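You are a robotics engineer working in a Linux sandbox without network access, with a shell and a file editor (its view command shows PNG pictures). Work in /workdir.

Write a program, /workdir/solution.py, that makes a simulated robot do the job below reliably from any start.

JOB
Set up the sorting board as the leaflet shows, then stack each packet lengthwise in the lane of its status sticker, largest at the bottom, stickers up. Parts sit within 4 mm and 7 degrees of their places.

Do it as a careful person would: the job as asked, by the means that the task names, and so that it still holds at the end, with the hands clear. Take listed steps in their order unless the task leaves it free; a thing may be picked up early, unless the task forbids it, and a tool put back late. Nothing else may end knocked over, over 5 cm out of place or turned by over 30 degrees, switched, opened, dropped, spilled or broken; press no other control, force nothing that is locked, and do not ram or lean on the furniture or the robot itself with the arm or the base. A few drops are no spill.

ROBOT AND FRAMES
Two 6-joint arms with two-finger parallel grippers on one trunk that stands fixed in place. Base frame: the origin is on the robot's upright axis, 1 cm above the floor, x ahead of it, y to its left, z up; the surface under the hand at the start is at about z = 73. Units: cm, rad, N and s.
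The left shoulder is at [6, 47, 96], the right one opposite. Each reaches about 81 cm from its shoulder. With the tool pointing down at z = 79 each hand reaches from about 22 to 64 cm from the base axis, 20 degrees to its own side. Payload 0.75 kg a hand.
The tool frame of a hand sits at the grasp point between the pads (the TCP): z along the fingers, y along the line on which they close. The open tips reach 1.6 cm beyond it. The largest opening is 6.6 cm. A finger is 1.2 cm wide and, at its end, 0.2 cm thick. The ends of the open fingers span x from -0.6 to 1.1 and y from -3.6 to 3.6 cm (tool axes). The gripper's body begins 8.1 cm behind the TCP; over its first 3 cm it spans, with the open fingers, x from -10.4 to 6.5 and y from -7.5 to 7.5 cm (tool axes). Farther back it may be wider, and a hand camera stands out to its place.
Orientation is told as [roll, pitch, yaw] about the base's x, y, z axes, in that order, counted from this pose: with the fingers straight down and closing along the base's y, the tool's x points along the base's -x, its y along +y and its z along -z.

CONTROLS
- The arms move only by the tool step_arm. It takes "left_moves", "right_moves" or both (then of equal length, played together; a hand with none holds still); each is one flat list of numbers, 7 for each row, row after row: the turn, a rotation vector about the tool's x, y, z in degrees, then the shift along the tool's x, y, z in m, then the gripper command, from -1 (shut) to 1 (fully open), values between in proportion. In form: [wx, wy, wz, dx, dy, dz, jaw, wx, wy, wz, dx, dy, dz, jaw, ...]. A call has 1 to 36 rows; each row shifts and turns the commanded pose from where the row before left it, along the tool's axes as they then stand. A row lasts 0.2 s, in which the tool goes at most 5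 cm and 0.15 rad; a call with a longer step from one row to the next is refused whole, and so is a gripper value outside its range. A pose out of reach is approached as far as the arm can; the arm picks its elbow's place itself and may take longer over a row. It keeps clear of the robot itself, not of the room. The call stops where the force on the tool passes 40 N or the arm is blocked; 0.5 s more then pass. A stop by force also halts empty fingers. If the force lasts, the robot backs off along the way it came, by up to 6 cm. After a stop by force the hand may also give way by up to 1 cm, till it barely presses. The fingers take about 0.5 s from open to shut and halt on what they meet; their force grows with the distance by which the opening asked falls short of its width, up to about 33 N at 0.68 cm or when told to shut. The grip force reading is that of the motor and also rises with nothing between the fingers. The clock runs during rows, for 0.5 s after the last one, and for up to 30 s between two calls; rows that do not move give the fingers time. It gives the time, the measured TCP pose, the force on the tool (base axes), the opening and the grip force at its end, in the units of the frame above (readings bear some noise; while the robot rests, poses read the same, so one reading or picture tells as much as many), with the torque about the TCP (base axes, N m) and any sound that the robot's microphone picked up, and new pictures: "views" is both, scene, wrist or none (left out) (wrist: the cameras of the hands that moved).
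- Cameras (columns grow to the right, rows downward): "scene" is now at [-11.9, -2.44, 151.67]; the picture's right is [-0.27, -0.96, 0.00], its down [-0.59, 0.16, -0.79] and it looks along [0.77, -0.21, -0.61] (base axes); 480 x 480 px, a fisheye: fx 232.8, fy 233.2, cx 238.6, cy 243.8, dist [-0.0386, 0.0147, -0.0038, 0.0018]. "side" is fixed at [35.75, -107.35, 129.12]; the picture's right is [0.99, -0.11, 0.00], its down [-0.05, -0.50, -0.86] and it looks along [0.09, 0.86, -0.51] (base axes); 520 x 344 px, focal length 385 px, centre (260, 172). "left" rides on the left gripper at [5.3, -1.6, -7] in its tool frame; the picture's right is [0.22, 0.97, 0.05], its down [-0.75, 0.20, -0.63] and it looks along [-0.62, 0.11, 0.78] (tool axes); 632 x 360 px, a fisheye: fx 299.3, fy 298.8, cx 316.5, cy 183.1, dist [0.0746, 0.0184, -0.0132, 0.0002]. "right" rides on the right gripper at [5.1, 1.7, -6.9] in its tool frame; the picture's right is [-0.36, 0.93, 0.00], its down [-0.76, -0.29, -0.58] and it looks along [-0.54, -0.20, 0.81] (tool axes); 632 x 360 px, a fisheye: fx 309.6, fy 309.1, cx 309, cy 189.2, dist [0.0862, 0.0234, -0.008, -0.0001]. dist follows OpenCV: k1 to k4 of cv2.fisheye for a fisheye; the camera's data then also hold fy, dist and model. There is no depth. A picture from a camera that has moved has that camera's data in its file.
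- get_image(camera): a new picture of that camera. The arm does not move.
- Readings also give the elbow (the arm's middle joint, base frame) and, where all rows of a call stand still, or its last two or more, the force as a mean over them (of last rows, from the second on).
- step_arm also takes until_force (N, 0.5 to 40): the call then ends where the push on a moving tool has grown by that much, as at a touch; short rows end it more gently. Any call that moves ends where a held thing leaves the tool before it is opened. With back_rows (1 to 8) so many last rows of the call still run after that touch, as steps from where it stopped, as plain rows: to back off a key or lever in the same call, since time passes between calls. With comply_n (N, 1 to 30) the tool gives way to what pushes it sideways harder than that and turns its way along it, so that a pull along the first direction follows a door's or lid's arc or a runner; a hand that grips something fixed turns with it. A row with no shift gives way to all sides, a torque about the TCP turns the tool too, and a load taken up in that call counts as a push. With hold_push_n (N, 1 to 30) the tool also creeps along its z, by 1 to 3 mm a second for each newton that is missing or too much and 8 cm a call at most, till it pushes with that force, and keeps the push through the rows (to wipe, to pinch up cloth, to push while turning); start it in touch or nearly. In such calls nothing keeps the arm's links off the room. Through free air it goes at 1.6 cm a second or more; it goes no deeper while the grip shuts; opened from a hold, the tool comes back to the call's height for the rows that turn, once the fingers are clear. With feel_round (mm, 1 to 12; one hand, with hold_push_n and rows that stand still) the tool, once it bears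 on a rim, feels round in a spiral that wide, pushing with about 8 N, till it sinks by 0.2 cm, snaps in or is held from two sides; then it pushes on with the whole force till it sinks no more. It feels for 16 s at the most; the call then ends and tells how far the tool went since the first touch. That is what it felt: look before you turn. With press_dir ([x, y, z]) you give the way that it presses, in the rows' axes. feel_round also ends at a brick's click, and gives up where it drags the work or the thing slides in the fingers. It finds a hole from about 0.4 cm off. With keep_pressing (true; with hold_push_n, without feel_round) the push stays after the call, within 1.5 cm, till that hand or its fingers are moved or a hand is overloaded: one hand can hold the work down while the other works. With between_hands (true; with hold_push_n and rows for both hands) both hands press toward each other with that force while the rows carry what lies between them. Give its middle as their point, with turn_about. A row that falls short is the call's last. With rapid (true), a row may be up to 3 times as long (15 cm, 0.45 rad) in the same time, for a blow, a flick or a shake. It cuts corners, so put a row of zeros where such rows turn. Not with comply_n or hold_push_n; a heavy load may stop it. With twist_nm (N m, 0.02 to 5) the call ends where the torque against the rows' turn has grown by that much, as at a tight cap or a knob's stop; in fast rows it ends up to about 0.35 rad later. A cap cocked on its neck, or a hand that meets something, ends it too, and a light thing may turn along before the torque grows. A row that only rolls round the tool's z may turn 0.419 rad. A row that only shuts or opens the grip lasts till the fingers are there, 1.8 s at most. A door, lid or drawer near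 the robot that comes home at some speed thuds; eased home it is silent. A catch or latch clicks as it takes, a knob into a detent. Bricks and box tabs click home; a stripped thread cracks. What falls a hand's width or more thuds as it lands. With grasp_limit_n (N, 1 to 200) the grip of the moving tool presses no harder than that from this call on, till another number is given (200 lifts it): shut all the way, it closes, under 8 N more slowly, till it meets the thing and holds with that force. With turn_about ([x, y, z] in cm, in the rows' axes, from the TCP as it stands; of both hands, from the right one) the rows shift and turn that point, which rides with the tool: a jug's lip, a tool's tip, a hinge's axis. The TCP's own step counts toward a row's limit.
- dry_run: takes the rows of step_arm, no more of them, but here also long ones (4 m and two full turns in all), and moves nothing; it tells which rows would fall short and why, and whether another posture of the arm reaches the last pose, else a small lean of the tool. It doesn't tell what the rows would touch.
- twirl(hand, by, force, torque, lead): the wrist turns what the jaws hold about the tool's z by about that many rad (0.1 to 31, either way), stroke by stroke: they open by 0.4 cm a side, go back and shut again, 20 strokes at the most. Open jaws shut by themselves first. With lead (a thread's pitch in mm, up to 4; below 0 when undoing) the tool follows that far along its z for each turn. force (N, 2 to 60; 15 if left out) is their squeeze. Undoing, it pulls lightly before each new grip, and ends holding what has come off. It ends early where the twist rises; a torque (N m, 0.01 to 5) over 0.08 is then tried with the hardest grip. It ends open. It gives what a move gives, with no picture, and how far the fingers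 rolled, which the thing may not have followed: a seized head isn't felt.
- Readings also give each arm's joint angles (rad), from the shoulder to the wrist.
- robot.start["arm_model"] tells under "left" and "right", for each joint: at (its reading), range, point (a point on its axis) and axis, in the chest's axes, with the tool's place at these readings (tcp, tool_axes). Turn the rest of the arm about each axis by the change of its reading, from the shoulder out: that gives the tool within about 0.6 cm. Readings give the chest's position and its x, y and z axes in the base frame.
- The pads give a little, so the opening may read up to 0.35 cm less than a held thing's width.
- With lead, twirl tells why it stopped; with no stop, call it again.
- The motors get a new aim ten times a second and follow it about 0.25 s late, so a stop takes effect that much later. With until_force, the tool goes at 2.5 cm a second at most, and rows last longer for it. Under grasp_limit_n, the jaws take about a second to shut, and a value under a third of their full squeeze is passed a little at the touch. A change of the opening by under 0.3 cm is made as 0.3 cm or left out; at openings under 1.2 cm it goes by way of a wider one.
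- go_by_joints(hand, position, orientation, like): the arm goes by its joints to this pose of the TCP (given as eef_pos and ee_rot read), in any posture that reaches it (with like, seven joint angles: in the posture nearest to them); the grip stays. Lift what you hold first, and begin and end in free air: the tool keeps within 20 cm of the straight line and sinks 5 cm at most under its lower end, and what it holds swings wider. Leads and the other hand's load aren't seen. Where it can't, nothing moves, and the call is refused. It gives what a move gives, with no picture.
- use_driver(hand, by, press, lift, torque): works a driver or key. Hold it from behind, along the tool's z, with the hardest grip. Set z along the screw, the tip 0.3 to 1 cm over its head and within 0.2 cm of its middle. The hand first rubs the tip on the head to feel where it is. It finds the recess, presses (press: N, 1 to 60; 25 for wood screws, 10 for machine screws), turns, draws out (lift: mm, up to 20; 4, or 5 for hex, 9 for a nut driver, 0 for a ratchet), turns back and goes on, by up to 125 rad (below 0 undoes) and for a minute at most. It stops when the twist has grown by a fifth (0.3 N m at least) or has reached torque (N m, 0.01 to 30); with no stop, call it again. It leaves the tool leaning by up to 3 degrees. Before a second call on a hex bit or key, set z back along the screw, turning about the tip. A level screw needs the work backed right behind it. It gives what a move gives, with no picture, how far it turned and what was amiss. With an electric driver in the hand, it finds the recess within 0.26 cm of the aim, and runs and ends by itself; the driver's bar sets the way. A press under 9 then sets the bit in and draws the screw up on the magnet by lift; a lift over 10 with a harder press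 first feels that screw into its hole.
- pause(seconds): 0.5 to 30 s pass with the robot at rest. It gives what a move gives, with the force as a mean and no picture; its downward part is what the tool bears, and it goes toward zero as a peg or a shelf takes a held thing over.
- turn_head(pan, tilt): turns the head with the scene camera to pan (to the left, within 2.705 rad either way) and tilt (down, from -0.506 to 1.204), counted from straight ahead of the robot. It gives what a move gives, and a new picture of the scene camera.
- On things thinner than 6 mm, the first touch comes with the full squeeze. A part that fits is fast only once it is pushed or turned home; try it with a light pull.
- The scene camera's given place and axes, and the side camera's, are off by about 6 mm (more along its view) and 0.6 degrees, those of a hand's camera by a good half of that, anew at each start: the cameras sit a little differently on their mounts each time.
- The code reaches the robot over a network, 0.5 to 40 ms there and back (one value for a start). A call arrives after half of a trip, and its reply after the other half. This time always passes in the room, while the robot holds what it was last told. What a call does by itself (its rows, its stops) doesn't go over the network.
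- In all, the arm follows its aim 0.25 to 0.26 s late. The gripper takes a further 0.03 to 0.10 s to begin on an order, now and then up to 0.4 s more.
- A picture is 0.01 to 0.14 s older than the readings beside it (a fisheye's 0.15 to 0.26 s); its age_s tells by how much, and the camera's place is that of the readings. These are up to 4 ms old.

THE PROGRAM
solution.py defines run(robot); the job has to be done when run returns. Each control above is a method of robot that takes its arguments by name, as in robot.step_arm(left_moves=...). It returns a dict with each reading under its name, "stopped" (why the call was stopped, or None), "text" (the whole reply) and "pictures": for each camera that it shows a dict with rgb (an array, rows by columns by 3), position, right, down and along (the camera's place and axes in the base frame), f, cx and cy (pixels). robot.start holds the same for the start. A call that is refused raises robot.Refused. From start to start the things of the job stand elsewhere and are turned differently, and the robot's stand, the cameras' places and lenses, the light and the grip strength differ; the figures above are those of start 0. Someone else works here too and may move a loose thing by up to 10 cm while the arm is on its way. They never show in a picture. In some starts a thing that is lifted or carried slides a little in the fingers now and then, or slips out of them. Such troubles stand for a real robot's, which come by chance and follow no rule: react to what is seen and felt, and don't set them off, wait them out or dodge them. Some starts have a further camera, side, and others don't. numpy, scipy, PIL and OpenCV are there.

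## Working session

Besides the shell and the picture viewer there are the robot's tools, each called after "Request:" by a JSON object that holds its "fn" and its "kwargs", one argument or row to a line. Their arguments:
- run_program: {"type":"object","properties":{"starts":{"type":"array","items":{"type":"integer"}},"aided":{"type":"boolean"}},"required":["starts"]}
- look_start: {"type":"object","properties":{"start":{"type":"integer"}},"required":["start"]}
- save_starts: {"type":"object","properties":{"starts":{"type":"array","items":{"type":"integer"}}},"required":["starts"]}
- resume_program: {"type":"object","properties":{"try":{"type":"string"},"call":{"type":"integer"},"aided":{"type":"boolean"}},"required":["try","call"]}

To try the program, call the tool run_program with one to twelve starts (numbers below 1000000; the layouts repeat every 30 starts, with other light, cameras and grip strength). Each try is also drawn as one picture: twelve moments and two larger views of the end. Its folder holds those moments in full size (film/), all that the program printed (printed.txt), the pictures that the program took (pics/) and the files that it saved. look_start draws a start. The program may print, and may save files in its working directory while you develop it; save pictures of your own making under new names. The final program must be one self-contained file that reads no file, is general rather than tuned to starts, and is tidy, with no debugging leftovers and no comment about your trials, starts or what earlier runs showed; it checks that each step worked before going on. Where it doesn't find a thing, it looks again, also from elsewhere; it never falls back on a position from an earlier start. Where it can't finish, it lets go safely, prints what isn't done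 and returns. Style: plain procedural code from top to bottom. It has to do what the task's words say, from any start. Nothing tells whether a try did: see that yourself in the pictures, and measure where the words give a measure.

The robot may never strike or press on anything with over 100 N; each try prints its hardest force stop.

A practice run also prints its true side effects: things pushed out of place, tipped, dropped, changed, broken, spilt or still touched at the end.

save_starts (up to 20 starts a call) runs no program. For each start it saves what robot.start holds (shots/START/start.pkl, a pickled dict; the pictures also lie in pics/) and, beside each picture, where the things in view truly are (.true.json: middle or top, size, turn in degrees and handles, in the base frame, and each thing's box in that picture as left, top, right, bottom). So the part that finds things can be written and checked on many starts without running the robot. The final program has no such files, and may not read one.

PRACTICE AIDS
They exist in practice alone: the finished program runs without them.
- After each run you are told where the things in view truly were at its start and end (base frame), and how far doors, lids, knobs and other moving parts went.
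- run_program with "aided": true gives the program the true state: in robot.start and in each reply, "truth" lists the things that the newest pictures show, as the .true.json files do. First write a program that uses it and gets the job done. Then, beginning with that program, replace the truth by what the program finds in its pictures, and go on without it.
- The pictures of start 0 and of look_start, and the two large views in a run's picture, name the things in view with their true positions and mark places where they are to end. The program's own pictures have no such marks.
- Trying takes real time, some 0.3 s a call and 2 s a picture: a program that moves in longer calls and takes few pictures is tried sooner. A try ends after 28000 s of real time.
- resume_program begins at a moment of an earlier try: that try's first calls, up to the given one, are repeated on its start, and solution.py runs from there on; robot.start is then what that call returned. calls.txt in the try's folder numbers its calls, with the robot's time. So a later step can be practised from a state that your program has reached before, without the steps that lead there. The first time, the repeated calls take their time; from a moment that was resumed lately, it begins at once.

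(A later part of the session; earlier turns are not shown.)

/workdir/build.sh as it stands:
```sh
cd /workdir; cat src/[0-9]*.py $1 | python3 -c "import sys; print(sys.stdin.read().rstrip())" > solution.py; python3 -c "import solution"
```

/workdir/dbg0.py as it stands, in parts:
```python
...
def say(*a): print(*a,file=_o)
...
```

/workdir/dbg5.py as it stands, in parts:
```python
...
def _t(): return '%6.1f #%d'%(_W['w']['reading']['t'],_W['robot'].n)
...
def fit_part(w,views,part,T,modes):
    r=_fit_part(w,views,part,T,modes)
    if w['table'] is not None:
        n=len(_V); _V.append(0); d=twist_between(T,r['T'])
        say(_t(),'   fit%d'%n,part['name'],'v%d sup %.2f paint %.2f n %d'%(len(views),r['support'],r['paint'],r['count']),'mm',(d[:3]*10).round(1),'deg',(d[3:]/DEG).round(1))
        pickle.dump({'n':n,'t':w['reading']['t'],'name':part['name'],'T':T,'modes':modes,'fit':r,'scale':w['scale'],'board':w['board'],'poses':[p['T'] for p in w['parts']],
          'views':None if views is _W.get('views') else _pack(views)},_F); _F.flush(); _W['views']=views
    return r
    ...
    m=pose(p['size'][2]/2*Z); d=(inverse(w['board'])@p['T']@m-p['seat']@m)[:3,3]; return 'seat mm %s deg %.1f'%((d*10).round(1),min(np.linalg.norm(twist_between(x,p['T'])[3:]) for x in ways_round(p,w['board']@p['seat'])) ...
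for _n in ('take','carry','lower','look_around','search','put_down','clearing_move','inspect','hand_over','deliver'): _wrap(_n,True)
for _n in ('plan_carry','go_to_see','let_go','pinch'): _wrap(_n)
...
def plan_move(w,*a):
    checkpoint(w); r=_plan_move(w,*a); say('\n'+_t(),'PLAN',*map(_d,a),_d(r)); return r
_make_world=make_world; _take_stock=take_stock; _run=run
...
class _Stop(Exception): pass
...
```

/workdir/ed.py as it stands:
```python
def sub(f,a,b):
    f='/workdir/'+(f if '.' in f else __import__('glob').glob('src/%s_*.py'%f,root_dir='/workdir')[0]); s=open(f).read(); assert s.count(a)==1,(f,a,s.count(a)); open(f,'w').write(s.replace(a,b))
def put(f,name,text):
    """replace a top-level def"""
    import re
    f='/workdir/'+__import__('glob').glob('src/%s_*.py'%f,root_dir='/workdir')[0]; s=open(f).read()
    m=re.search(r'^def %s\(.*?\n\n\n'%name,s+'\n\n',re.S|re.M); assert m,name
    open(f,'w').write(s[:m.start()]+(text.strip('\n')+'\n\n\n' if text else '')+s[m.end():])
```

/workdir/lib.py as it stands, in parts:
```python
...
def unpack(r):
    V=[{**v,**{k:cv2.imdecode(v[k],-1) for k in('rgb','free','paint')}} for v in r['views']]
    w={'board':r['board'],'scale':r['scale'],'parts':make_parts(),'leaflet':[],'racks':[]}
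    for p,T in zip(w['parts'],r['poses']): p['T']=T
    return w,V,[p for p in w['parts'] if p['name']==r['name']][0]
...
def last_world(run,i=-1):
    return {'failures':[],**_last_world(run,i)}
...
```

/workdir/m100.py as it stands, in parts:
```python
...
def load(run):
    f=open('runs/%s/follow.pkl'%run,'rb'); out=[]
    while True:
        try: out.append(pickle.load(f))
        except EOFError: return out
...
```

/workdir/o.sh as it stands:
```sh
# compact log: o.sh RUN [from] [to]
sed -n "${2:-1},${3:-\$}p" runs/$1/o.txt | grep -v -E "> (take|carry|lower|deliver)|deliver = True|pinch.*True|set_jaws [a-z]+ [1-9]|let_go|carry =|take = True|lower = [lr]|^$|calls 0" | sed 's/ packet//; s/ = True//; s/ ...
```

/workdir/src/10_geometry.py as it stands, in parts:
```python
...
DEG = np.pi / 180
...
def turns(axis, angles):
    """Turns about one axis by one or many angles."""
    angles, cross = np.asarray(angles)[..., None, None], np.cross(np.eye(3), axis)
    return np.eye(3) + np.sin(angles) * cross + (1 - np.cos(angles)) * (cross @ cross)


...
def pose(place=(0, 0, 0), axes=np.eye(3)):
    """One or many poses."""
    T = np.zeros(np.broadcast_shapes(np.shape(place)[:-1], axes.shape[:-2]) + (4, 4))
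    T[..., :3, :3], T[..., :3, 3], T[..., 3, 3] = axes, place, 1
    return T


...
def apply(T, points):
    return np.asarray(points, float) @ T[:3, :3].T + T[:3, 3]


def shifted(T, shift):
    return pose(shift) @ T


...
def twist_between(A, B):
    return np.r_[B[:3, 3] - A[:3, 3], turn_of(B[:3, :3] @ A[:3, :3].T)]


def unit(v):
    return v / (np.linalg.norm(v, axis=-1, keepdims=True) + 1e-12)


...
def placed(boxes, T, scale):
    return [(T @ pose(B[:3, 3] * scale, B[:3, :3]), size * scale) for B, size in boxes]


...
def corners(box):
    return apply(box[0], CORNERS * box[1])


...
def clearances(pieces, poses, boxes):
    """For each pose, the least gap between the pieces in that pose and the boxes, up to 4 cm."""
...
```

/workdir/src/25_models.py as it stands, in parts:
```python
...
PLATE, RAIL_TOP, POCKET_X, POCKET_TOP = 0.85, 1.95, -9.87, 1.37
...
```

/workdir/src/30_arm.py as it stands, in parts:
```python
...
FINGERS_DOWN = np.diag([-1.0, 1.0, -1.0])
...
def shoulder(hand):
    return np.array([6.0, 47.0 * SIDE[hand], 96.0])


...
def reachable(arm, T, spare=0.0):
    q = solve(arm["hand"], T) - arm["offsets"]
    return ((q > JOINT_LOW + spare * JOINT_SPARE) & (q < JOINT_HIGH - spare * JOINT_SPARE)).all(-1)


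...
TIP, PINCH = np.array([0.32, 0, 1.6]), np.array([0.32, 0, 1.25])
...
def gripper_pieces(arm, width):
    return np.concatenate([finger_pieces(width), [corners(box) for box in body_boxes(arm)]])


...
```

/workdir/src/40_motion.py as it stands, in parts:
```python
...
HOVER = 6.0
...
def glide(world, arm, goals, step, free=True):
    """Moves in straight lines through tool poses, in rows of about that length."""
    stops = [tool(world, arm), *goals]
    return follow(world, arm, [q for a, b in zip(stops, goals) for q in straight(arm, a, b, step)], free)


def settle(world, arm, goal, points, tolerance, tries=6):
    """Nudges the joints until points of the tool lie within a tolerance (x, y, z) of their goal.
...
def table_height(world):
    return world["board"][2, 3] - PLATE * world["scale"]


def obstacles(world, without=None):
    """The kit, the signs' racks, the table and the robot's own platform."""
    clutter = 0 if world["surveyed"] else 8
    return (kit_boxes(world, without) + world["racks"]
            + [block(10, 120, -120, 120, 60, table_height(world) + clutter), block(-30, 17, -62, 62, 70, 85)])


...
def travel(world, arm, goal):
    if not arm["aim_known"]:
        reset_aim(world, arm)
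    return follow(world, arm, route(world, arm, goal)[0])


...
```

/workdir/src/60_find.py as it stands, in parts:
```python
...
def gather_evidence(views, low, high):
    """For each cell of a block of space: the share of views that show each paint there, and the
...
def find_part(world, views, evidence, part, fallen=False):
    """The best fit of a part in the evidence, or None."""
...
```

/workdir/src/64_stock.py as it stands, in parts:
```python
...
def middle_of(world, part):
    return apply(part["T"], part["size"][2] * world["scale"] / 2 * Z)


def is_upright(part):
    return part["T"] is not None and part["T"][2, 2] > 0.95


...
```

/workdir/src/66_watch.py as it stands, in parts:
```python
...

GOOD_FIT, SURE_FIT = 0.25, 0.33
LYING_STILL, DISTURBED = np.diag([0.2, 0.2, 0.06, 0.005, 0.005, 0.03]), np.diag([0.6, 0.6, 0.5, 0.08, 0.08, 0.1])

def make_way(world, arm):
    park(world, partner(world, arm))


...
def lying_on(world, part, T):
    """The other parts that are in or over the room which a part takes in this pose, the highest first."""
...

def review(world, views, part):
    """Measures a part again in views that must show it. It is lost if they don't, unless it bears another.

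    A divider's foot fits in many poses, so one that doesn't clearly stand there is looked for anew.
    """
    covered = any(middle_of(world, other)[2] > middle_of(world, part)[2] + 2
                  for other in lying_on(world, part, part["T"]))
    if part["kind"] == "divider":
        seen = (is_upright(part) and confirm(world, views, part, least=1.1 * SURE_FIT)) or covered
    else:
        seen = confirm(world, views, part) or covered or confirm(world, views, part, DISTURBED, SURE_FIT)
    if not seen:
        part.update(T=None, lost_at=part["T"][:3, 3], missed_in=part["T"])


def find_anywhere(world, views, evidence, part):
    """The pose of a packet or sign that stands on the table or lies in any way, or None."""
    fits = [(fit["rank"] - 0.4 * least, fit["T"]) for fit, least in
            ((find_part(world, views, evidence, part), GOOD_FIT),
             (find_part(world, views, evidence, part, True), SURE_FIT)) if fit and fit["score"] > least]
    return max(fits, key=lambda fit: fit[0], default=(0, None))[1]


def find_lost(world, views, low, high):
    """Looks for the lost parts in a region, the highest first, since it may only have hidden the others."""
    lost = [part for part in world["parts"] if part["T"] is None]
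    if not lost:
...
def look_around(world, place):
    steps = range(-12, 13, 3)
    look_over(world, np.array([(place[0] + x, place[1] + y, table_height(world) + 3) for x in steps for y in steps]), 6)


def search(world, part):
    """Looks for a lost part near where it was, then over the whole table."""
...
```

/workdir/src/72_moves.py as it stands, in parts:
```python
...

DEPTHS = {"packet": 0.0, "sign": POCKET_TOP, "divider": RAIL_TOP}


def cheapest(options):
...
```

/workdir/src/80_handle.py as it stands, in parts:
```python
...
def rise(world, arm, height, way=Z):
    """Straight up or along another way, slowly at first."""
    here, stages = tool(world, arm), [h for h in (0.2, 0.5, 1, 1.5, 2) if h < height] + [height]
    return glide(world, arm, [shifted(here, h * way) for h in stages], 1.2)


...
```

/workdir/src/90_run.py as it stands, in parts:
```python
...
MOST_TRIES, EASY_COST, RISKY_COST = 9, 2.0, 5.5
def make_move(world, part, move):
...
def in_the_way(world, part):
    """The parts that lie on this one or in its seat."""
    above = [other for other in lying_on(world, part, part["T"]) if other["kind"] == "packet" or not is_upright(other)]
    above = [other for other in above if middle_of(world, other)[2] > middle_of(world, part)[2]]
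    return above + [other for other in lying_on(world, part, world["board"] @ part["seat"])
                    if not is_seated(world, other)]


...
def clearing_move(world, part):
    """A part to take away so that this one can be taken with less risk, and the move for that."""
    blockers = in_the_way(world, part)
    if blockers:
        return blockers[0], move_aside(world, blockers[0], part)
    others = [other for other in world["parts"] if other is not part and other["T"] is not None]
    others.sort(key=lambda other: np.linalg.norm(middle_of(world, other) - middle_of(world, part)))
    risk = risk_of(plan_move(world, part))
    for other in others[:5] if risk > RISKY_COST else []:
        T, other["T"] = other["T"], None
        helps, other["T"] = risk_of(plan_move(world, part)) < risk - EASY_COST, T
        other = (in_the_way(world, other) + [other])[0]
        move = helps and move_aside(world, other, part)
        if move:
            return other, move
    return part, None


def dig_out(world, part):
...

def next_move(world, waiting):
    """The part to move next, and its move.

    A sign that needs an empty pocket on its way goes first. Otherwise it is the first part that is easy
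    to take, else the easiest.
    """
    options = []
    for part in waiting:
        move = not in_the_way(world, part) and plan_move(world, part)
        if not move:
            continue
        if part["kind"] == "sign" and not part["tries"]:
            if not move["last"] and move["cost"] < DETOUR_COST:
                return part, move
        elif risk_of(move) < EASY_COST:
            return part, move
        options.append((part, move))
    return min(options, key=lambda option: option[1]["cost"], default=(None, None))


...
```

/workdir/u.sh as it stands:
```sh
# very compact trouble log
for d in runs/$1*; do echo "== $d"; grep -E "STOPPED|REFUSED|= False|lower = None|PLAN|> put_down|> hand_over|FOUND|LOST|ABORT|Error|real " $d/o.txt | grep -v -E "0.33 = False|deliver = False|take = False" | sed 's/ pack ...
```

Request:
{"fn": "run_program", "kwargs": {
  "starts": [67,70,71,72,74,77]
}}

```text
start 67: the program ran to its end; ended at 2155 s after 934 calls; force stops 0; side effects: none; picture: runs/031_start67/film.png
truly, at the start (base frame, cm): short lane divider middle [33.2, -10.8, 77.2], turned -2.0 degrees; short lane divider middle [36.4, -31.4, 77.2], turned 7.0 degrees; short lane divider middle [39.7, -10.7, 77.2], turned 0.0 degrees; short lane divider middle [41.8, -30.0, 77.2], turned 1.0 degrees; yellow lane sign middle [62.0, 10.3, 78.1], turned -91.0 degrees; blue lane sign middle [61.8, 20.1, 78.1], turned 86.0 degrees; green lane sign middle [62.9, -61.9, 78.1], turned 90.0 degrees; red lane sign middle [62.9, -51.3, 78.1], turned -90.0 degrees; large done packet middle [40.4, 22.7, 76.9], turned -91.0 degrees; large problem packet middle [38.3, 5.9, 77.1], turned -86.0 degrees; large in process packet middle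 [39.3, -46.2, 77.0], turned 88.0 degrees; large pending packet middle [36.0, -66.9, 76.8], turned 85.0 degrees; medium pending packet middle [34.6, 14.8, 76.4], turned 80.0 degrees; medium problem packet middle [50.6, 14.6, 76.7], turned -76.0 degrees; medium done packet middle [38.2, -56.6, 76.5], turned 169.0 degrees; small in process packet middle [69.7, 18.5, 76.2], turned 94.0 degrees
truly, at the end (base frame, cm): short lane divider middle [54.2, -21.1, 78.0], turned -90.0 degrees; short lane divider middle [54.4, -41.9, 78.0], turned 90.0 degrees; short lane divider middle [54.3, -10.7, 78.0], turned -90.0 degrees; short lane divider middle [54.2, -31.5, 78.0], turned -90.0 degrees; yellow lane sign middle [44.0, -5.5, 78.5], turned -90.0 degrees; blue lane sign middle [43.9, -15.8, 78.5], turned 89.0 degrees; green lane sign middle [43.9, -26.3, 78.5], turned 90.0 degrees; red lane sign middle [44.0, -36.7, 78.5], turned 90.0 degrees; large done packet middle [54.4, -26.3, 77.7], turned -90.0 degrees; large problem packet middle [54.2, -36.7, 77.9], turned -90.0 degrees; large in process packet middle [54.3, -15.9, 77.8], turned -91.0 degrees; large pending packet middle [54.3, -5.4, 77.6], turned -91.0 degrees; medium pending packet middle [54.3, -5.4, 81.6], turned -90.0 degrees; medium problem packet middle [54.1, -36.8, 82.5], turned -90.0 degrees; medium done packet middle [54.2, -26.4, 81.9], turned -90.0 degrees; small in process packet middle [54.3, -15.9, 81.8], turned -89.0 degrees

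start 70: the program ran to its end; ended at 1961 s after 895 calls; force stops 0; side effects: none; picture: runs/031_start70/film.png
truly, at the start (base frame, cm): short lane divider middle [34.8, 11.5, 76.6], turned -22.0 degrees; short lane divider middle [30.0, -9.9, 76.6], turned 178.0 degrees; short lane divider middle [42.4, 9.2, 76.6], turned 12.0 degrees; short lane divider middle [40.5, -13.0, 76.6], turned -7.0 degrees; yellow lane sign middle [58.8, -45.9, 77.5], turned -96.0 degrees; blue lane sign middle [58.7, -36.2, 77.5], turned 82.0 degrees; green lane sign middle [67.8, 34.6, 77.5], turned -96.0 degrees; red lane sign middle [66.7, 24.7, 77.5], turned 84.0 degrees; large done packet middle [43.5, 42.5, 76.4], turned -86.0 degrees; large problem packet middle [55.5, 34.3, 76.5], turned 72.0 degrees; large in process packet middle [34.3, -29.6, 76.5], turned 77.0 degrees; large pending packet middle [34.3, -48.1, 76.3], turned -86.0 degrees; medium pending packet middle [40.6, 34.1, 75.9], turned 88.0 degrees; medium problem packet middle [43.0, 22.9, 76.2], turned -116.0 degrees; medium done packet middle [30.7, -39.1, 76.0], turned -92.0 degrees; small in process packet middle [59.0, 41.0, 75.7], turned -97.0 degrees
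truly, at the end (base frame, cm): short lane divider middle [55.8, 5.1, 77.4], turned 84.0 degrees; short lane divider middle [53.6, -14.4, 77.4], turned 84.0 degrees; short lane divider middle [54.7, -4.7, 77.4], turned -97.0 degrees; short lane divider middle [52.5, -24.0, 77.4], turned -96.0 degrees; yellow lane sign middle [46.7, 11.0, 77.8], turned -96.0 degrees; blue lane sign middle [45.6, 1.3, 77.8], turned 84.0 degrees; green lane sign middle [44.6, -8.5, 77.8], turned -96.0 degrees; red lane sign middle [43.4, -18.1, 77.8], turned 83.0 degrees; large done packet middle [54.0, -9.5, 77.1], turned -97.0 degrees; large problem packet middle [53.1, -19.2, 77.3], turned -97.0 degrees; large in process packet middle [55.0, 0.2, 77.2], turned -97.0 degrees; large pending packet middle [56.2, 9.9, 77.0], turned -96.0 degrees; medium pending packet middle [56.4, 9.9, 80.7], turned -96.0 degrees; medium problem packet middle [53.0, -19.3, 81.6], turned -97.0 degrees; medium done packet middle [53.9, -9.6, 81.0], turned -97.0 degrees; small in process packet middle [55.2, 0.1, 80.9], turned -97.0 degrees

start 71: the program ran to its end; ended at 1007 s after 438 calls; force stops 0; side effects: none; picture: runs/031_start71/film.png
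truly, at the start (base frame, cm): short lane divider middle [33.6, 5.9, 76.4], turned 3.0 degrees; short lane divider middle [37.2, -18.7, 76.4], turned -174.0 degrees; short lane divider middle [40.3, 2.1, 76.4], turned 22.0 degrees; short lane divider middle [41.7, -14.8, 76.4], turned 17.0 degrees; yellow lane sign middle [67.2, -45.9, 77.4], turned 92.0 degrees; blue lane sign middle [66.9, -35.3, 77.4], turned 92.0 degrees; green lane sign middle [64.8, 25.1, 77.4], turned 92.0 degrees; red lane sign middle [65.6, 36.2, 77.4], turned 95.0 degrees; large done packet middle [38.5, 40.5, 76.1], turned -65.0 degrees; large problem packet middle [42.1, 18.3, 76.3], turned -64.0 degrees; large in process packet middle [37.4, -32.8, 76.2], turned 101.0 degrees; large pending packet middle [40.7, -52.0, 76.0], turned -90.0 degrees; medium pending packet middle [39.7, 28.3, 75.6], turned 78.0 degrees; medium problem packet middle [49.4, 33.0, 75.9], turned -161.0 degrees; medium done packet middle [40.5, -43.9, 75.7], turned -80.0 degrees; small in process packet middle [60.2, 42.0, 75.4], turned -49.0 degrees
truly, at the end (base frame, cm): short lane divider middle [56.8, 4.9, 77.3], turned 92.0 degrees; short lane divider middle [58.0, -26.1, 77.3], turned 92.0 degrees; short lane divider middle [57.3, -5.4, 77.3], turned -88.0 degrees; short lane divider middle [57.5, -15.8, 77.3], turned -88.0 degrees; yellow lane sign middle [46.5, 9.7, 77.7], turned 92.0 degrees; blue lane sign middle [51.0, -0.9, 76.1], turned 92.0 degrees; green lane sign middle [47.1, -10.9, 77.7], turned 92.0 degrees; red lane sign middle [47.5, -21.3, 77.7], turned 93.0 degrees; large done packet middle [38.5, 40.5, 76.1], turned -65.0 degrees; large problem packet middle [42.1, 18.3, 76.3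], turned -64.0 degrees; large in process packet middle [37.4, -32.8, 76.2], turned 101.0 degrees; large pending packet middle [40.7, -52.0, 76.0], turned -90.0 degrees; medium pending packet middle [39.7, 28.3, 75.6], turned 78.0 degrees; medium problem packet middle [49.4, 33.0, 75.9], turned -161.0 degrees; medium done packet middle [40.5, -43.9, 75.7], turned -80.0 degrees; small in process packet middle [60.2, 42.0, 75.4], turned -49.0 degrees
Not done: large yellow packet is not in its place
Not done: large blue packet is not in its place
Not done: large green packet is not in its place
Not done: large red packet is not in its place
Not done: medium yellow packet is not in its place
Not done: medium green packet is not in its place
Not done: medium red packet is not in its place
Not done: small yellow packet is not in its place
Not done: small blue packet is not in its place
Not done: small green packet is not in its place
Not done: small red packet is not in its place
Not done: blue sign is not in its place

start 72: the program ran to its end; ended at 2012 s after 917 calls; force stops 0; side effects: none; picture: runs/031_start72/film.png
truly, at the start (base frame, cm): short lane divider middle [30.2, -11.3, 76.3], turned -14.0 degrees; short lane divider middle [30.9, -31.9, 76.3], turned -169.0 degrees; short lane divider middle [40.1, 8.5, 76.3], turned -67.0 degrees; short lane divider middle [35.6, -29.8, 76.3], turned 5.0 degrees; yellow lane sign middle [63.2, -46.7, 77.2], turned 93.0 degrees; blue lane sign middle [61.3, -55.9, 77.2], turned -88.0 degrees; green lane sign middle [58.7, 23.2, 77.2], turned -87.0 degrees; red lane sign middle [60.1, 13.2, 77.2], turned 92.0 degrees; large done packet middle [36.3, 26.1, 76.0], turned -95.0 degrees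; large problem packet middle [37.3, -10.7, 76.2], turned -5.0 degrees; large in process packet middle [34.4, -46.9, 76.1], turned 86.0 degrees; large pending packet middle [39.3, -64.1, 75.9], turned -90.0 degrees; medium pending packet middle [53.3, -43.8, 75.5], turned -82.0 degrees; medium problem packet middle [35.0, 15.6, 75.8], turned -74.0 degrees; medium done packet middle [44.3, -55.2, 75.6], turned -88.0 degrees; small in process packet middle [51.4, 29.2, 75.3], turned 148.0 degrees
truly, at the end (base frame, cm): short lane divider middle [52.5, -17.4, 77.1], turned -88.0 degrees; short lane divider middle [53.1, -37.6, 77.1], turned 92.0 degrees; short lane divider middle [52.2, -7.4, 77.1], turned -88.0 degrees; short lane divider middle [52.6, -27.4, 77.1], turned -88.0 degrees; yellow lane sign middle [42.0, -2.7, 77.5], turned 92.0 degrees; blue lane sign middle [42.3, -12.7, 77.5], turned 92.0 degrees; green lane sign middle [42.6, -22.7, 77.5], turned 91.0 degrees; red lane sign middle [43.0, -32.8, 77.5], turned -88.0 degrees; large done packet middle [52.7, -22.5, 76.8], turned -89.0 degrees; large problem packet middle [52.9, -32.5, 77.0], turned -89.0 degrees; large in process packet middle [52.4, -12.4, 76.9], turned -88.0 degrees; large pending packet middle [51.8, -2.4, 76.7], turned -88.0 degrees; medium pending packet middle [51.7, -2.4, 80.6], turned -88.0 degrees; medium problem packet middle [53.0, -32.7, 81.5], turned -88.0 degrees; medium done packet middle [52.4, -22.5, 80.9], turned -88.0 degrees; small in process packet middle [52.2, -12.4, 80.8], turned -88.0 degrees

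start 74: the program ran to its end; ended at 2132 s after 971 calls; force stops 0; side effects: none; picture: runs/031_start74/film.png
truly, at the start (base frame, cm): short lane divider middle [33.9, 5.7, 75.8], turned -4.0 degrees; short lane divider middle [34.5, -15.2, 75.8], turned 14.0 degrees; short lane divider middle [41.9, 2.0, 75.8], turned -167.0 degrees; short lane divider middle [42.2, -15.1, 75.8], turned 14.0 degrees; yellow lane sign middle [63.6, 29.7, 76.6], turned -88.0 degrees; blue lane sign middle [67.0, -41.4, 76.6], turned -88.0 degrees; green lane sign middle [64.2, 39.3, 76.6], turned -88.0 degrees; red lane sign middle [65.6, -30.9, 76.6], turned -85.0 degrees; large done packet middle [39.3, 44.1, 75.5], turned -101.0 degrees; large problem packet middle [42.4, -38.0, 75.7], turned -97.0 degrees; large in process packet middle [39.8, -29.0, 75.6], turned 86.0 degrees; large pending packet middle [37.6, 22.3, 75.4], turned 86.0 degrees; medium pending packet middle [36.2, 32.6, 75.0], turned 93.0 degrees; medium problem packet middle [40.4, -48.6, 75.3], turned 89.0 degrees; medium done packet middle [49.6, 34.6, 75.1], turned -85.0 degrees; small in process packet middle [55.9, 25.0, 74.8], turned 41.0 degrees
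truly, at the end (base frame, cm): short lane divider middle [56.6, 8.2, 76.5], turned 92.0 degrees; short lane divider middle [57.6, -20.4, 76.5], turned -88.0 degrees; short lane divider middle [56.9, -1.3, 76.5], turned 92.0 degrees; short lane divider middle [57.3, -10.8, 76.5], turned -88.0 degrees; yellow lane sign middle [47.0, 12.6, 76.9], turned -88.0 degrees; blue lane sign middle [47.3, 3.1, 76.9], turned -88.0 degrees; green lane sign middle [47.6, -6.4, 76.9], turned -88.0 degrees; red lane sign middle [47.9, -15.9, 76.9], turned -88.0 degrees; large done packet middle [57.0, -6.2, 76.3], turned -88.0 degrees; large problem packet middle [57.4, -15.6, 76.5], turned -88.0 degrees; large in process packet middle [56.7, 3.4, 76.4], turned -88.0 degrees; large pending packet middle [56.6, 12.9, 76.2], turned -88.0 degrees; medium pending packet middle [56.5, 13.0, 79.8], turned -88.0 degrees; medium problem packet middle [57.3, -15.6, 80.6], turned -88.0 degrees; medium done packet middle [57.0, -6.0, 80.1], turned -88.0 degrees; small in process packet middle [56.9, 3.4, 80.0], turned -88.0 degrees

start 77: the program ran to its end; ended at 1772 s after 791 calls; force stops 0; side effects: none; picture: runs/031_start77/film.png
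truly, at the start (base frame, cm): short lane divider middle [31.9, 0.2, 77.0], turned -3.0 degrees; short lane divider middle [33.2, -27.2, 77.0], turned -174.0 degrees; short lane divider middle [39.0, -1.7, 77.0], turned 14.0 degrees; short lane divider middle [42.7, -25.6, 77.0], turned -17.0 degrees; yellow lane sign middle [65.6, -51.5, 77.8], turned -88.0 degrees; blue lane sign middle [63.0, 19.5, 77.8], turned -88.0 degrees; green lane sign middle [65.3, -42.0, 77.8], turned 92.0 degrees; red lane sign middle [61.7, 28.1, 77.8], turned 95.0 degrees; large done packet middle [35.8, 22.2, 76.7], turned -87.0 degrees; large problem packet middle [55.3, 13.6, 76.9], turned 118.0 degrees; large in process packet middle [56.3, -39.2, 76.8], turned 46.0 degrees; large pending packet middle [45.0, -56.3, 76.6], turned -84.0 degrees; medium pending packet middle [34.6, 29.9, 76.2], turned 95.0 degrees; medium problem packet middle [43.2, -37.4, 76.5], turned -77.0 degrees; medium done packet middle [45.9, -46.1, 76.3], turned 88.0 degrees; small in process packet middle [49.6, 34.3, 76.0], turned 126.0 degrees
truly, at the end (base frame, cm): short lane divider middle [55.0, -2.4, 77.7], turned -88.0 degrees; short lane divider middle [56.2, -30.1, 77.7], turned -88.0 degrees; short lane divider middle [55.5, -11.6, 77.7], turned -88.0 degrees; short lane divider middle [55.8, -20.8, 77.7], turned -88.0 degrees; yellow lane sign middle [45.8, 1.9, 78.1], turned 92.0 degrees; blue lane sign middle [46.1, -7.4, 78.1], turned -88.0 degrees; green lane sign middle [46.4, -16.5, 78.1], turned 92.0 degrees; red lane sign middle [46.8, -25.8, 78.1], turned -88.0 degrees; large done packet middle [55.6, -16.2, 77.4], turned -88.0 degrees; large problem packet middle [56.0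, -25.4, 77.6], turned -88.0 degrees; large in process packet middle [55.1, -7.0, 77.5], turned -88.0 degrees; large pending packet middle [54.7, 2.2, 77.3], turned -88.0 degrees; medium pending packet middle [55.0, 2.3, 80.9], turned -87.0 degrees; medium problem packet middle [55.8, -25.5, 81.7], turned -88.0 degrees; medium done packet middle [55.6, -16.2, 81.1], turned -88.0 degrees; small in process packet middle [55.2, -7.0, 81.0], turned -88.0 degrees
```

```bash
cd /workdir; sh u.sh 031 | tr '|' '\n' | grep -v -E "PLAN|glide" | cut -c1-80; sh u.sh 031_start71 | tr '|' '\n' | tail -12
```

```text
== runs/031_start67
229 TEST DROP blue sign [44.3 -3.4 83.3]
231 lower = None 
254 FOUND blue sign [44.19 -6.48 76.24] up [0.11 0.22 0.97]
324 TEST DROP green sign [49.8 -46.8 90.7]
339 FOUND green sign [54.36 -47.71 74.86] up [-1. 0.01 0.]
392 HO
520 TEST DROP large blue [40.9 -45.2 87.4]
538 FOUND large blue [40.93 -47.91 77.35] up [1. 0. 0.]
546 HO
586 row 7 (right hand): the held thing left the tool
609 FOUND large blue [37.46 -5.18 74.72] up [0. -0. 1.]
611 confirm large blue = False
635 FOUND large blue [36.2 0.99 74.71] up [-0. 0. 1.]
663 TEST DROP large yellow [42. -58.9 86.9]
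678 confirm medium green = False
678 confirm small green = False
678 FOUND large yellow [39.8 -58.29 78.3] up [-0. 0. 1.]
678 FOUND medium green [37.78 -57.16 74.68] up [-0.01 -0.01 1.]
678 FOUND small green [45.29 -60.78 74.65] up [0. -0. 1.]
820 TEST DROP small green [48.5 -55.5 88.9]
835 FOUND small green [48.03 -55.55 74.75] up [-0. -0. 1.]
866 lower = None 
867 HO
END 2154.6 #934 real 2075 cpu 189 MB 209

== runs/031_start70
288 TEST DROP blue sign [49.5 -30.8 88.3]
305 confirm small green = False
305 FOUND small green [50.56 -29.34 74.49] up [-0. -0.01 1.]
305 FOUND blue sign [49.7 -29.88 77.05] up [0.01 0.01 1.]
339 TEST DROP yellow sign [46.3 -38.9 87.8]
356 FOUND yellow sign [43.95 -30.11 76.48] up [0.8 -0.6 0.01]
426 TEST DROP large red [55.1 34.9 85.8]
443 confirm medium red = False
443 FOUND large red [55.44 34.99 74.33] up [0. -0. 1.]
443 FOUND medium red [37.38 25.22 74.38] up [-0. -0. 1.]
630 TEST DROP medium yellow [42.6 33.7 83.2]
648 FOUND medium yellow [41.86 33.95 74.26] up [0. -0. 1.]
696 TEST DROP small red [53.1 -33.7 86.8]
713 FOUND small red [54.12 -35.31 76.41] up [1. -0.02 0.01]
720 HO
END 1960.7 #895 real 1892 cpu 166 MB 209

== runs/031_start71
228 TEST DROP red sign [57. 36.4 85.8]
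244 FOUND red sign [57.13 35.63 74.05] up [0.01 0. 1.]
315 TEST DROP blue sign [46.4 -2.7 88.9]
342 FOUND blue sign [48.13 -1.45 77.21] up [-0.93 -0. -0.37]
386 lower = None 
END 1007.3 #438 real 987 cpu 83 MB 207

== runs/031_start72
235 TEST DROP red sign [51.8 15.1 85.5]
251 FOUND red sign [52.76 13.11 74.38] up [1. 0. 0.]
381 TEST DROP yellow sign [52.2 -37.1 88.4]
398 FOUND yellow sign [52.7 -28.52 78.09] up [-0.27 0.96 0.01]
406 HO
450 HO
521 TEST DROP large green [40.8 17.3 87.2]
538 confirm small red = False
538 FOUND large green [41.68 16.54 78.02] up [-0.04 -0.09 1.]
538 FOUND small red [46.03 18.8 74.31] up [0. -0.01 1.]
680 TEST DROP medium green [53. -33.3 89.6]
697 confirm medium red = False
697 confirm large red = False
697 no-d3
697 FOUND large red [52.6 -32.58 75.16] up [-0. -0. 1.]
697 FOUND medium green [52.52 -33.38 83.96] up [-0.01 0.01 1.]
697 FOUND medium red [52.75 -32.61 79.98] up [-0. -0.01 1.]
697 FOUND d3 [52.28 -27.58 75.] up [-0. -0. 1.]
807 TEST DROP small blue [40.7 9.4 82.9]
834 FOUND small blue [40.25 9.51 74.17] up [-0. -0. 1.]
END 2011.7 #917 real 1924 cpu 168 MB 212

== runs/031_start74
267 TEST DROP green sign [54.1 27.4 87.7]
284 FOUND green sign [52.36 28.1 73.58] up [-1. -0.01 -0.01]
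328 TEST DROP blue sign [53. -8.8 87.3]
355 FOUND blue sign [52.73 -6.27 74.52] up [1. 0.04 0.]
366 HO
435 HO
578 TEST DROP large blue [39.3 -29.2 83.8]
595 FOUND large blue [39.94 -29.35 73.46] up [0. -0. 1.]
678 confirm medium green = False
690 FOUND medium green [54.26 38.43 73.37] up [-0. -0. 1.]
701 TEST DROP medium green [35.3 5. 81.6]
703 lower = None 
727 FOUND medium green [36.73 5.73 73.47] up [0. -0. 1.]
762 TEST DROP small red [46.1 21.6 84.7]
779 FOUND small red [44.72 21.3 73.88] up [-0. -0.11 0.99]
END 2131.8 #971 real 2063 cpu 183 MB 212

== runs/031_start77
221 TEST DROP red sign [49.6 14.4 85.9]
236 FOUND red sign [50.11 17.76 74.73] up [-1. -0.04 0.01]
248 TEST DROP blue sign [59.7 18.4 87.4]
262 FOUND blue sign [59.58 17.07 79.02] up [-0.01 -0. 1.]
357 HO
478 row 13 (right hand): the held thing left the tool
478 TEST DROP large blue [58.5 -37.7 89.2]
496 FOUND large blue [58.09 -39.18 74.58] up [-0. 0. 1.]
578 TEST DROP medium yellow [49. 20. 85.1]
593 FOUND medium yellow [48.32 20.12 74.64] up [0. 0. 1.]
657 TEST DROP small blue [49.5 30.1 83.4]
671 FOUND small blue [49.48 30.58 74.73] up [-0. -0. 1.]
END 1771.7 #791 real 1713 cpu 150 MB 211

315 TEST DROP blue sign [46.4 -2.7 88.9]
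342 FOUND blue sign [48.13 -1.45 77.21] up [-0.93 -0. -0.37]
342 PLAN blue sign None
342 PLAN green sign l[l45 tip[0. -1.7 4.5] r0 c1.5] >l at [46.9 -11.3 74.8] True c2.9)
342 PLAN yellow sign r[l-38 tip[0. 1.2 4.] r12 c2.3] >r at [46.5 9.3 74.8] True c3.5)
370 PLAN blue sign None
370 PLAN yellow sign r[l-38 tip[0. 1.2 4.] r12 c2.3] >r at [46.5 9.3 74.8] True c3.5)
386 lower = None 
407 PLAN yellow sign l[l30 tip[0. 0. 4.5] r0 c0.5] >l at [46.5 9.3 74.8] True c0.8)
435 PLAN blue sign None
END 1007.3 #438 real 987 cpu 83 MB 207
```

```bash
cd /workdir && cat > e1.py <<'E'
from ed import *
s=open('src/72_moves.py').read()
s+='''def plan_shove(world, part):
    """The best push at a part's edge toward more room and easier reach: an arm, its tool pose and the way, or None."""
    random, count, boxes = world["random"], 8000, obstacles(world, part)
    own, middle, options = placed(part["boxes"], part["T"], world["scale"]), middle_of(world, part), []
    ways = turns(Z, random.uniform(-np.pi, np.pi, count)) @ (SHOVE * X)
    axes = Rotation.from_euler("ZYX", random.uniform(-1, 1, (count, 3)) * [np.pi, 0.8, 0.6]).as_matrix() @ FINGERS_DOWN
    tips = apply(part["T"], world["scale"] * random.choice(part["edges"][:, :3], count)) - 0.3 * (ways + Z)
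    tools, body = pose(tips - axes @ TIP, axes), np.array([corners(box) for box in own])
    walls = [box for box in boxes if box[1][:2].min() < 15]
    worth = clearances(body, pose(0.7 * ways), walls) - 0.1 * np.abs(np.cross(tips - middle, ways)[:, 2])
    slides = np.min([clearances(body, pose(share * ways + 0.3 * Z), boxes) for share in (0.3, 0.7)], 0) > 0
    for arm in world["arms"].values():
        pieces, index = gripper_pieces(arm, 0), np.flatnonzero(slides)
        for share, height in ((0, 0), (0, HOVER / 3), (0, HOVER), (0.5, 0), (1, 0)):
            poses = shifted(tools[index], share * ways[index] + height * Z)
            index = index[reachable(arm, poses) & (clearances(pieces, poses, boxes) > 0.08)]
        index = index[clearances(pieces, tools[index], own) > 0.5]
        index = index[clearances(pieces[:2], shifted(tools[index], 0.45 * ways[index]), own) < -0.15]
        extra = 2 * np.minimum(clearances(pieces, tools[index], walls), 0.6)
        extra += 0.2 * ways[index] @ unit(shoulder(arm["hand"]) - middle)
        options += [(worth[i] + more, (arm, tools[i], ways[i])) for i, more in zip(index, extra)]
    return max(options, key=lambda option: option[0], default=(0, None))[1]


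'''
s=s.replace('''"divider": RAIL_TOP}
''','''"divider": RAIL_TOP}
SHOVE = 3.5
''')
open('src/72_moves.py','w').write(s)
sub('90','''def next_move(''','''def shove(world, part):
    """Pushes a part that no grasp fits a little way with the shut fingers. Tells whether that was tried."""
    plan = plan_shove(world, part)
    if not plan:
        return False
    arm, first, way = plan
    part["tries"] += 1
    make_way(world, arm)
    arm["jaw"] = 0
    if (travel(world, arm, shifted(first, HOVER * Z)) and glide(world, arm, [first], 0.7)
            and settle(world, arm, first, TIP[None], 0.12)):
        glide(world, arm, [shifted(first, share * way - 0.1 * Z) for share in (0.2, 1, 0.8)], 0.35, False)
    rise(world, arm, HOVER)
    look_around(world, middle_of(world, part))
    return True


def next_move(''')
sub('90','''        if not move:
            return False
        make_move(world, part, move)
''','''        if move:
            make_move(world, part, move)
        elif not any(shove(world, (in_the_way(world, part) + [part])[0]) for part in waiting):
            return False
''')
sub('90','''    plan = plan_shove(world, part)
''','''    plan = part["tries"] < MOST_TRIES and plan_shove(world, part)
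''')
E
python3 e1.py; cat > m122.py <<'E'
from lib import *
w=last_world('031_start71',-2); p=[p for p in w['parts'] if p['name']=='blue sign'][0]
print(p['T'],p['tries'],w['board'][:3,3])
for i in range(3):
    t=time.time(); r=plan_shove(w,p); print(round(time.time()-t,1),r and (r[0]['hand'],apply(r[1],TIP),r[1][:3,2],r[1][:3,1],r[2]))
import resource; print(resource.getrusage(0).ru_maxrss/1024)
E
python3 m122.py
```

```text
[[-0.366 -0.026  0.93  48.135]
 [-0.014  1.     0.022 -1.453]
 [-0.93  -0.005 -0.367 77.211]
 [ 0.     0.     0.     1.   ]] 1 [57.011 -5.938 74.825]
1.1 ('left', array([47.468, -4.277, 77.161]), array([ 0.531, -0.1  , -0.841]), array([0.841, 0.183, 0.509]), array([2.723, 2.199, 0.   ]))
1.2 ('right', array([47.17 , -0.949, 77.148]), array([ 0.436,  0.153, -0.887]), array([0.529, 0.753, 0.39 ]), array([3.478, 0.395, 0.   ]))
1.2 ('left', array([47.178, -1.259, 77.15 ]), array([ 0.338, -0.391, -0.856]), array([0.941, 0.114, 0.32 ]), array([3.477, 0.398, 0.   ]))
127.15625
```

```bash
cd /workdir && sed -i "s/'inspect','hand_over','deliver')/'inspect','hand_over','deliver','shove')/" dbg5.py && cat dbg0.py && cat > dbg11.py <<'E'

_work=work
def work(w):
    seated=is_seated
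    globals()['is_seated']=lambda w,p: (p['kind']=='packet' and p['T'] is not None) or seated(w,p)
    say('WORK',_work(w))
    raise _Stop('end')
_ps=plan_shove
def plan_shove(w,p):
    r=_ps(w,p); say(_t(),'PLAN SHOVE',p['name'],r and (r[0]['hand'],apply(r[1],TIP).round(1),r[2].round(1))); return r
E
sh build.sh "dbg0.py dbg5.py dbg11.py"; sed -n 433,438p runs/031_start71/calls.txt | cut -c1-100; ls runs/031_start71/ck* | tail -3
```

```text
import pickle,time,glob,os
_o=open('o.txt','w',buffering=1)
np.set_printoptions(precision=2,suppress=True,linewidth=200)
def heading(T):
    return np.arctan2(T[1, 0], T[0, 0])


def rays(view, pixels):
    q = (np.asarray(pixels, float) - view["centre"]) / view["focal"]
    radius = np.linalg.norm(q, axis=-1, keepdims=True) + 1e-9
    angle = radius
    for _ in range(8):
        angle = radius / np.polyval(view["lens"], angle ** 2)
    return np.concatenate([q / radius * np.sin(angle), np.cos(angle)], -1) @ view["T"][:3, :3].T


def on_level(view, pixels, height):
    ray, eye = rays(view, pixels), view["T"][:3, 3]
    return eye + ray * ((height - eye[2]) / np.minimum(ray[..., 2:], -0.02))


def say(*a): print(*a,file=_o)
def checkpoint(w):
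    r={k:v for k,v in w['reading'].items() if k not in('pictures','truth')}
    pickle.dump({**w,'robot':None,'reading':r},open('ck_%.2f.pkl'%r['t'],'wb'))
def restore(robot):
    t=robot.start['t']
    if t<1: return None
    F=glob.glob('/workdir/runs/*/ck_*.pkl'); f=min(F,key=lambda f:abs(float(f.split('ck_')[1][:-4])-t))
    w=pickle.load(open(f,'rb')); say('restored',f,t,np.subtract(w['reading']['left_eef_pos'],robot.start['left_eef_pos'])); w['robot']=robot; w['reading']=robot.start
    return w
433 991.6 s step_arm
434 991.6 s get_image
435 991.6 s get_image
436 998.6 s step_arm
437 1006.4 s step_arm
438 1007.3 s step_arm
runs/031_start71/ck_855.10.pkl
runs/031_start71/ck_938.10.pkl
runs/031_start71/ck_991.60.pkl
```

Request:
{"fn": "resume_program", "kwargs": {
  "try": "031_start71",
  "call": 435
}}

```text
start 71: the program ran to its end; ended at 1166 s after 75 calls; force stops 0; side effects: none; picture: runs/032_start71/film.png
truly, at the start (base frame, cm): short lane divider middle [33.6, 5.9, 76.4], turned 3.0 degrees; short lane divider middle [37.2, -18.7, 76.4], turned -174.0 degrees; short lane divider middle [40.3, 2.1, 76.4], turned 22.0 degrees; short lane divider middle [41.7, -14.8, 76.4], turned 17.0 degrees; yellow lane sign middle [67.2, -45.9, 77.4], turned 92.0 degrees; blue lane sign middle [66.9, -35.3, 77.4], turned 92.0 degrees; green lane sign middle [64.8, 25.1, 77.4], turned 92.0 degrees; red lane sign middle [65.6, 36.2, 77.4], turned 95.0 degrees; large done packet middle [38.5, 40.5, 76.1], turned -65.0 degrees; large problem packet middle [42.1, 18.3, 76.3], turned -64.0 degrees; large in process packet middle [37.4, -32.8, 76.2], turned 101.0 degrees; large pending packet middle [40.7, -52.0, 76.0], turned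 -90.0 degrees; medium pending packet middle [39.7, 28.3, 75.6], turned 78.0 degrees; medium problem packet middle [49.4, 33.0, 75.9], turned -161.0 degrees; medium done packet middle [40.5, -43.9, 75.7], turned -80.0 degrees; small in process packet middle [60.2, 42.0, 75.4], turned -49.0 degrees
truly, at the end (base frame, cm): short lane divider middle [56.8, 4.9, 77.3], turned 92.0 degrees; short lane divider middle [58.0, -26.1, 77.3], turned 92.0 degrees; short lane divider middle [57.3, -5.4, 77.3], turned -88.0 degrees; short lane divider middle [57.5, -15.8, 77.3], turned -88.0 degrees; yellow lane sign middle [46.5, 9.7, 77.7], turned 92.0 degrees; blue lane sign middle [51.8, -0.8, 74.9], turned 92.0 degrees; green lane sign middle [47.1, -10.9, 77.7], turned 92.0 degrees; red lane sign middle [47.5, -21.3, 77.7], turned 93.0 degrees; large done packet middle [38.5, 40.5, 76.1], turned -65.0 degrees; large problem packet middle [42.1, 18.3, 76.3], turned -64.0 degrees; large in process packet middle [37.4, -32.8, 76.2], turned 101.0 degrees; large pending packet middle [40.7, -52.0, 76.0], turned -90.0 degrees; medium pending packet middle [39.7, 28.3, 75.6], turned 78.0 degrees; medium problem packet middle [49.4, 33.0, 75.9], turned -161.0 degrees; medium done packet middle [40.5, -43.9, 75.7], turned -80.0 degrees; small in process packet middle [60.2, 42.0, 75.4], turned -49.0 degrees
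ABORT end
```

```bash
cd /workdir; sh o.sh 032_start71 | grep -v -E "fit[0-9]|confirm (small|medium|large|div|yel|gre|red)" | head -50
```

```text
restored /workdir/runs/031_start71/ck_991.60.pkl 991.6 [0.01 0. 0.03]
0 > search divider 3
24 confirm blue sign seat mm [41.4 -4.9 -16.2] deg 111.5
24 LOST divider 3
49 confirm blue sign seat mm [41.4 -4.4 -15.8] deg 111.4
49 FOUND divider 3 [57.19 -16.25 74.79] up [0. 0. 1.]
49 search = None 
49 PLAN blue sign None
49 > clearing_move blue sign
49 PLAN blue sign None
49 PLAN blue sign None
49 PLAN blue sign None
49 PLAN blue sign None
49 PLAN blue sign None
49 PLAN blue sign None
49 clearing_move = 
49 > shove blue sign
49 PLAN SHOVE blue sign ('left', array([47.2, -2.1, 77.1]), array([3.5, 0.3, 0. ]))
53 glide left True mm [1.2 0.9 1. ] deg 0.3 F [3. -3. 3.]
54 settle left 0.12 mm [-0.9 1. -1.1] deg 0.1 F [9. -9. -1.]
55 glide left 0.35 False mm [-1.5 -0.9 -0.2] deg 0.4 F [17. -16. -3.]
56 glide left 1.20 True mm [0.4 0.7 -1.8] deg 0.3 F [-1. 3. -4.]
56 > look_around [50.9 -1.4 76.1]
75 confirm blue sign seat mm [44.7 -3.8 -18.8] deg 111.0
75 look_around = None 
75 shove 
75 PLAN blue sign None
75 > clearing_move blue sign
75 PLAN blue sign None
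75 PLAN blue sign None
75 PLAN blue sign None
75 PLAN blue sign None
75 PLAN blue sign None
75 PLAN blue sign None
75 clearing_move = 
75 > shove blue sign
75 PLAN SHOVE blue sign None
75 shove = False 
WORK False
ABORT end
END yellow sign 2 seat mm [0.6 -0.7 -0.3] deg 0.2
END blue sign 2 seat mm [44.7 -3.8 -18.8] deg 111.0
END green sign 1 seat mm [-0.5 0.7 0.1] deg 0.4
END red sign 3 seat mm [-0.2 0.4 0. ] deg 0.6
END divider 1 1 seat mm [1.5 0.3 -0.5] deg 0.2
END divider 2 1 seat mm [0.5 0.1 -0.6] deg 0.4
END divider 3 1 seat mm [-0.6 0.1 -0.3] deg 0.3
END divider 4 1 seat mm [1.8 0.8 0.2] deg 0.4
75 real 170 cpu 28 MB 269
```

```bash
cd /workdir && grep "fit.*blue sign" runs/032_start71/o.txt | cut -c1-140; python3 - <<'E'
import glob,re,numpy as np,collections
S=collections.defaultdict(list)
for f in glob.glob('runs/03[01]*/o.txt')+glob.glob('runs/02[456]*/o.txt'):
    L=open(f).read().split('\n')
    for a,b in zip(L,L[1:]):
        m=re.search(r'fit\d+ (.*) v(\d+) sup (\S+) paint (\S+)',a)
        if m and 'confirm' in b and '= True' in b:
            k='sign' if 'sign' in m[1] else 'div' if 'div' in m[1] else 'pk'
            s,p=float(m[3]),float(m[4]); S[k,'multi' if int(m[2])>2 else 'close'].append(s*max(p,s-.1))
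for k in sorted(S): print(k,len(S[k]),np.percentile(S[k],[0,1,3,10,50,90]).round(2))
E
```

```text
1037.6 #24    fit5 blue sign v11 sup 0.66 paint 0.88 n 603 mm [ 0.2 -0.3 -0.4] deg [ 0. -0. -0.]
1087.0 #49    fit20 blue sign v12 sup 0.62 paint 0.80 n 615 mm [-0.1  0.7  0.4] deg [ 0.3 -0.1 -0.4]
1165.8 #75    fit33 blue sign v9 sup 0.42 paint 0.87 n 572 mm [ 3.2  0.9 -3.3] deg [-0.1 -0.5 -0.5]
('div', 'close') 383 [0.26 0.4  0.45 0.51 0.58 0.65]
('div', 'multi') 172 [0.26 0.26 0.29 0.48 0.57 0.62]
('pk', 'close') 1410 [0.08 0.14 0.24 0.57 0.67 0.73]
('pk', 'multi') 439 [0.27 0.33 0.41 0.46 0.54 0.62]
('sign', 'close') 435 [0.31 0.39 0.44 0.49 0.61 0.72]
('sign', 'multi') 180 [0.43 0.47 0.54 0.62 0.71 0.78]
```

```bash
cd /workdir && cat > e1.py <<'E'
from ed import *
sub('66','''GOOD_FIT, SURE_FIT = 0.25, 0.33
''','''GOOD_FIT, SURE_FIT, CLEAR_FIT = 0.25, 0.33, {"divider": 0.36, "packet": 0.38, "sign": 0.47}
''')
put('66','review','''
def review(world, views, part):
    """Measures a part again in views that must show it. It is lost unless they clearly do, or it bears another.

    A divider's foot fits in many poses, so one that doesn't stand upright is always looked for anew.
    """
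    covered = any(middle_of(world, other)[2] > middle_of(world, part)[2] + 2
                  for other in lying_on(world, part, part["T"]))
    least = GOOD_FIT if covered and part["colour"] else CLEAR_FIT[part["kind"]]
    seen = (part["colour"] or is_upright(part)) and confirm(world, views, part, least)
    if not (seen or covered):
        part.update(T=None, lost_at=part["T"][:3, 3], missed_in=part["T"])
''')
put('66','confirm','''
def confirm(world, views, part, least=GOOD_FIT, any_way=False):
    """Measures a part about the pose where it is thought to be. Tells whether it is there."""
    fit = (fit_any_way if any_way else fit_part)(world, views, part, part["T"], LYING_STILL)
    if fit["score"] > least:
        part["T"] = fit["T"]
    return fit["score"] > least
''')
put('66','find_anywhere','''
def find_anywhere(world, views, evidence, part):
    """The pose of a packet or sign, or None: rather about where it was, or standing on the table, than fallen."""
    fits = [(find_part(world, views, evidence, part, True), SURE_FIT, 0),
            (find_part(world, views, evidence, part), GOOD_FIT, 0.03)]
    if part["missed_in"] is not None:
        fits += [(fit_part(world, views, part, part["missed_in"], DISTURBED), SURE_FIT, 0.04),
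                 (fit_part(world, views, part, part["missed_in"], LYING_STILL), GOOD_FIT, 0.07)]
    options = [(fit["rank"] + favour, fit["T"]) for fit, least, favour in fits if fit and fit["score"] > least]
    return max(options, key=lambda option: option[0], default=(0, None))[1]
''')
E
python3 e1.py; grep -n "confirm(" src/*.py | cut -c1-150; cat > m123.py <<'E'
from lib import *
import sys
for run in sys.argv[1:]:
    w=last_world(run); _,V,_=unpack(fits(run)[-1])
    spots=apply(w["board"], [(x, y, 5) for x in range(-12, 10, 3) for y in range(-21, 22, 3)])
    rng=np.random.default_rng(0); C=[p for p in w['parts'] if p['colour']]; out=[]
    import lib
    ev=gather_evidence(V,(*(spots.min(0)-7)[:2],table_height(w)),(*(spots.max(0)+7)[:2],table_height(w)+15))
    for p in C:
        if lying_on(w,p,p['T']): continue
        T=p['T']; p.update(T=None,missed_in=T); N=find_anywhere(w,V,ev,p); p['T']=T
        d=twist_between(T,N); out.append('%.1f/%.0f'%(np.linalg.norm(d[:3])*10,np.linalg.norm(d[3:])/DEG))
    print(run,*out)
E
python3 m123.py 030_start67 030_start70 030_start71 & python3 m123.py 030_start72 030_start74 030_start77; wait
sed -i 's/^    checkpoint(w); r=_plan_move(w,\*a)/    (_W.get("ckt")!=w["reading"]["t"]) and checkpoint(w); _W["ckt"]=w["reading"]["t"]; r=_plan_move(w,*a)/' dbg5.py; python3 - <<'E'
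import pickle
a=pickle.load(open('/workdir/runs/031_start71/ck_991.60.pkl','rb')); b=pickle.load(open('/workdir/runs/031_start71/ck_1007.30.pkl','rb'))
a['parts']=b['parts']; pickle.dump(a,open('/workdir/runs/031_start71/ck_991.60.pkl','wb'))
E
sh build.sh "dbg0.py dbg5.py dbg11.py"
```

```text
src/66_watch.py:32:def confirm(world, views, part, least=GOOD_FIT, any_way=False):
src/66_watch.py:59:    seen = (part["colour"] or is_upright(part)) and confirm(world, views, part, least)
src/80_handle.py:101:        seen = confirm(world, [hand_view(world, arm)], part)
src/80_handle.py:221:    if not confirm(world, both_views(world, arm, watcher), part, any_way=part["lost_at"] is not None):
030_start72 0.2/0 0.1/0 0.3/0 0.2/0 0.1/0 0.2/0 0.2/0 0.4/0
030_start74 0.1/0 0.2/0 0.1/0 0.2/0 0.1/0 0.2/180 0.0/0 0.0/0
030_start77 0.2/0 0.2/0 0.1/0 0.1/0 0.1/0 0.3/0 0.1/0 0.3/180
030_start67 0.1/0 0.1/0 0.2/0 0.1/0 0.1/0 0.1/0 0.3/0 3.3/3
030_start70 0.2/0 0.1/0 0.2/0 0.2/0 0.1/0 0.1/0 0.1/0 0.3/0
030_start71 0.1/0 0.3/0 0.2/0 0.1/0 0.4/0 0.2/0 0.1/0 0.1/0
```

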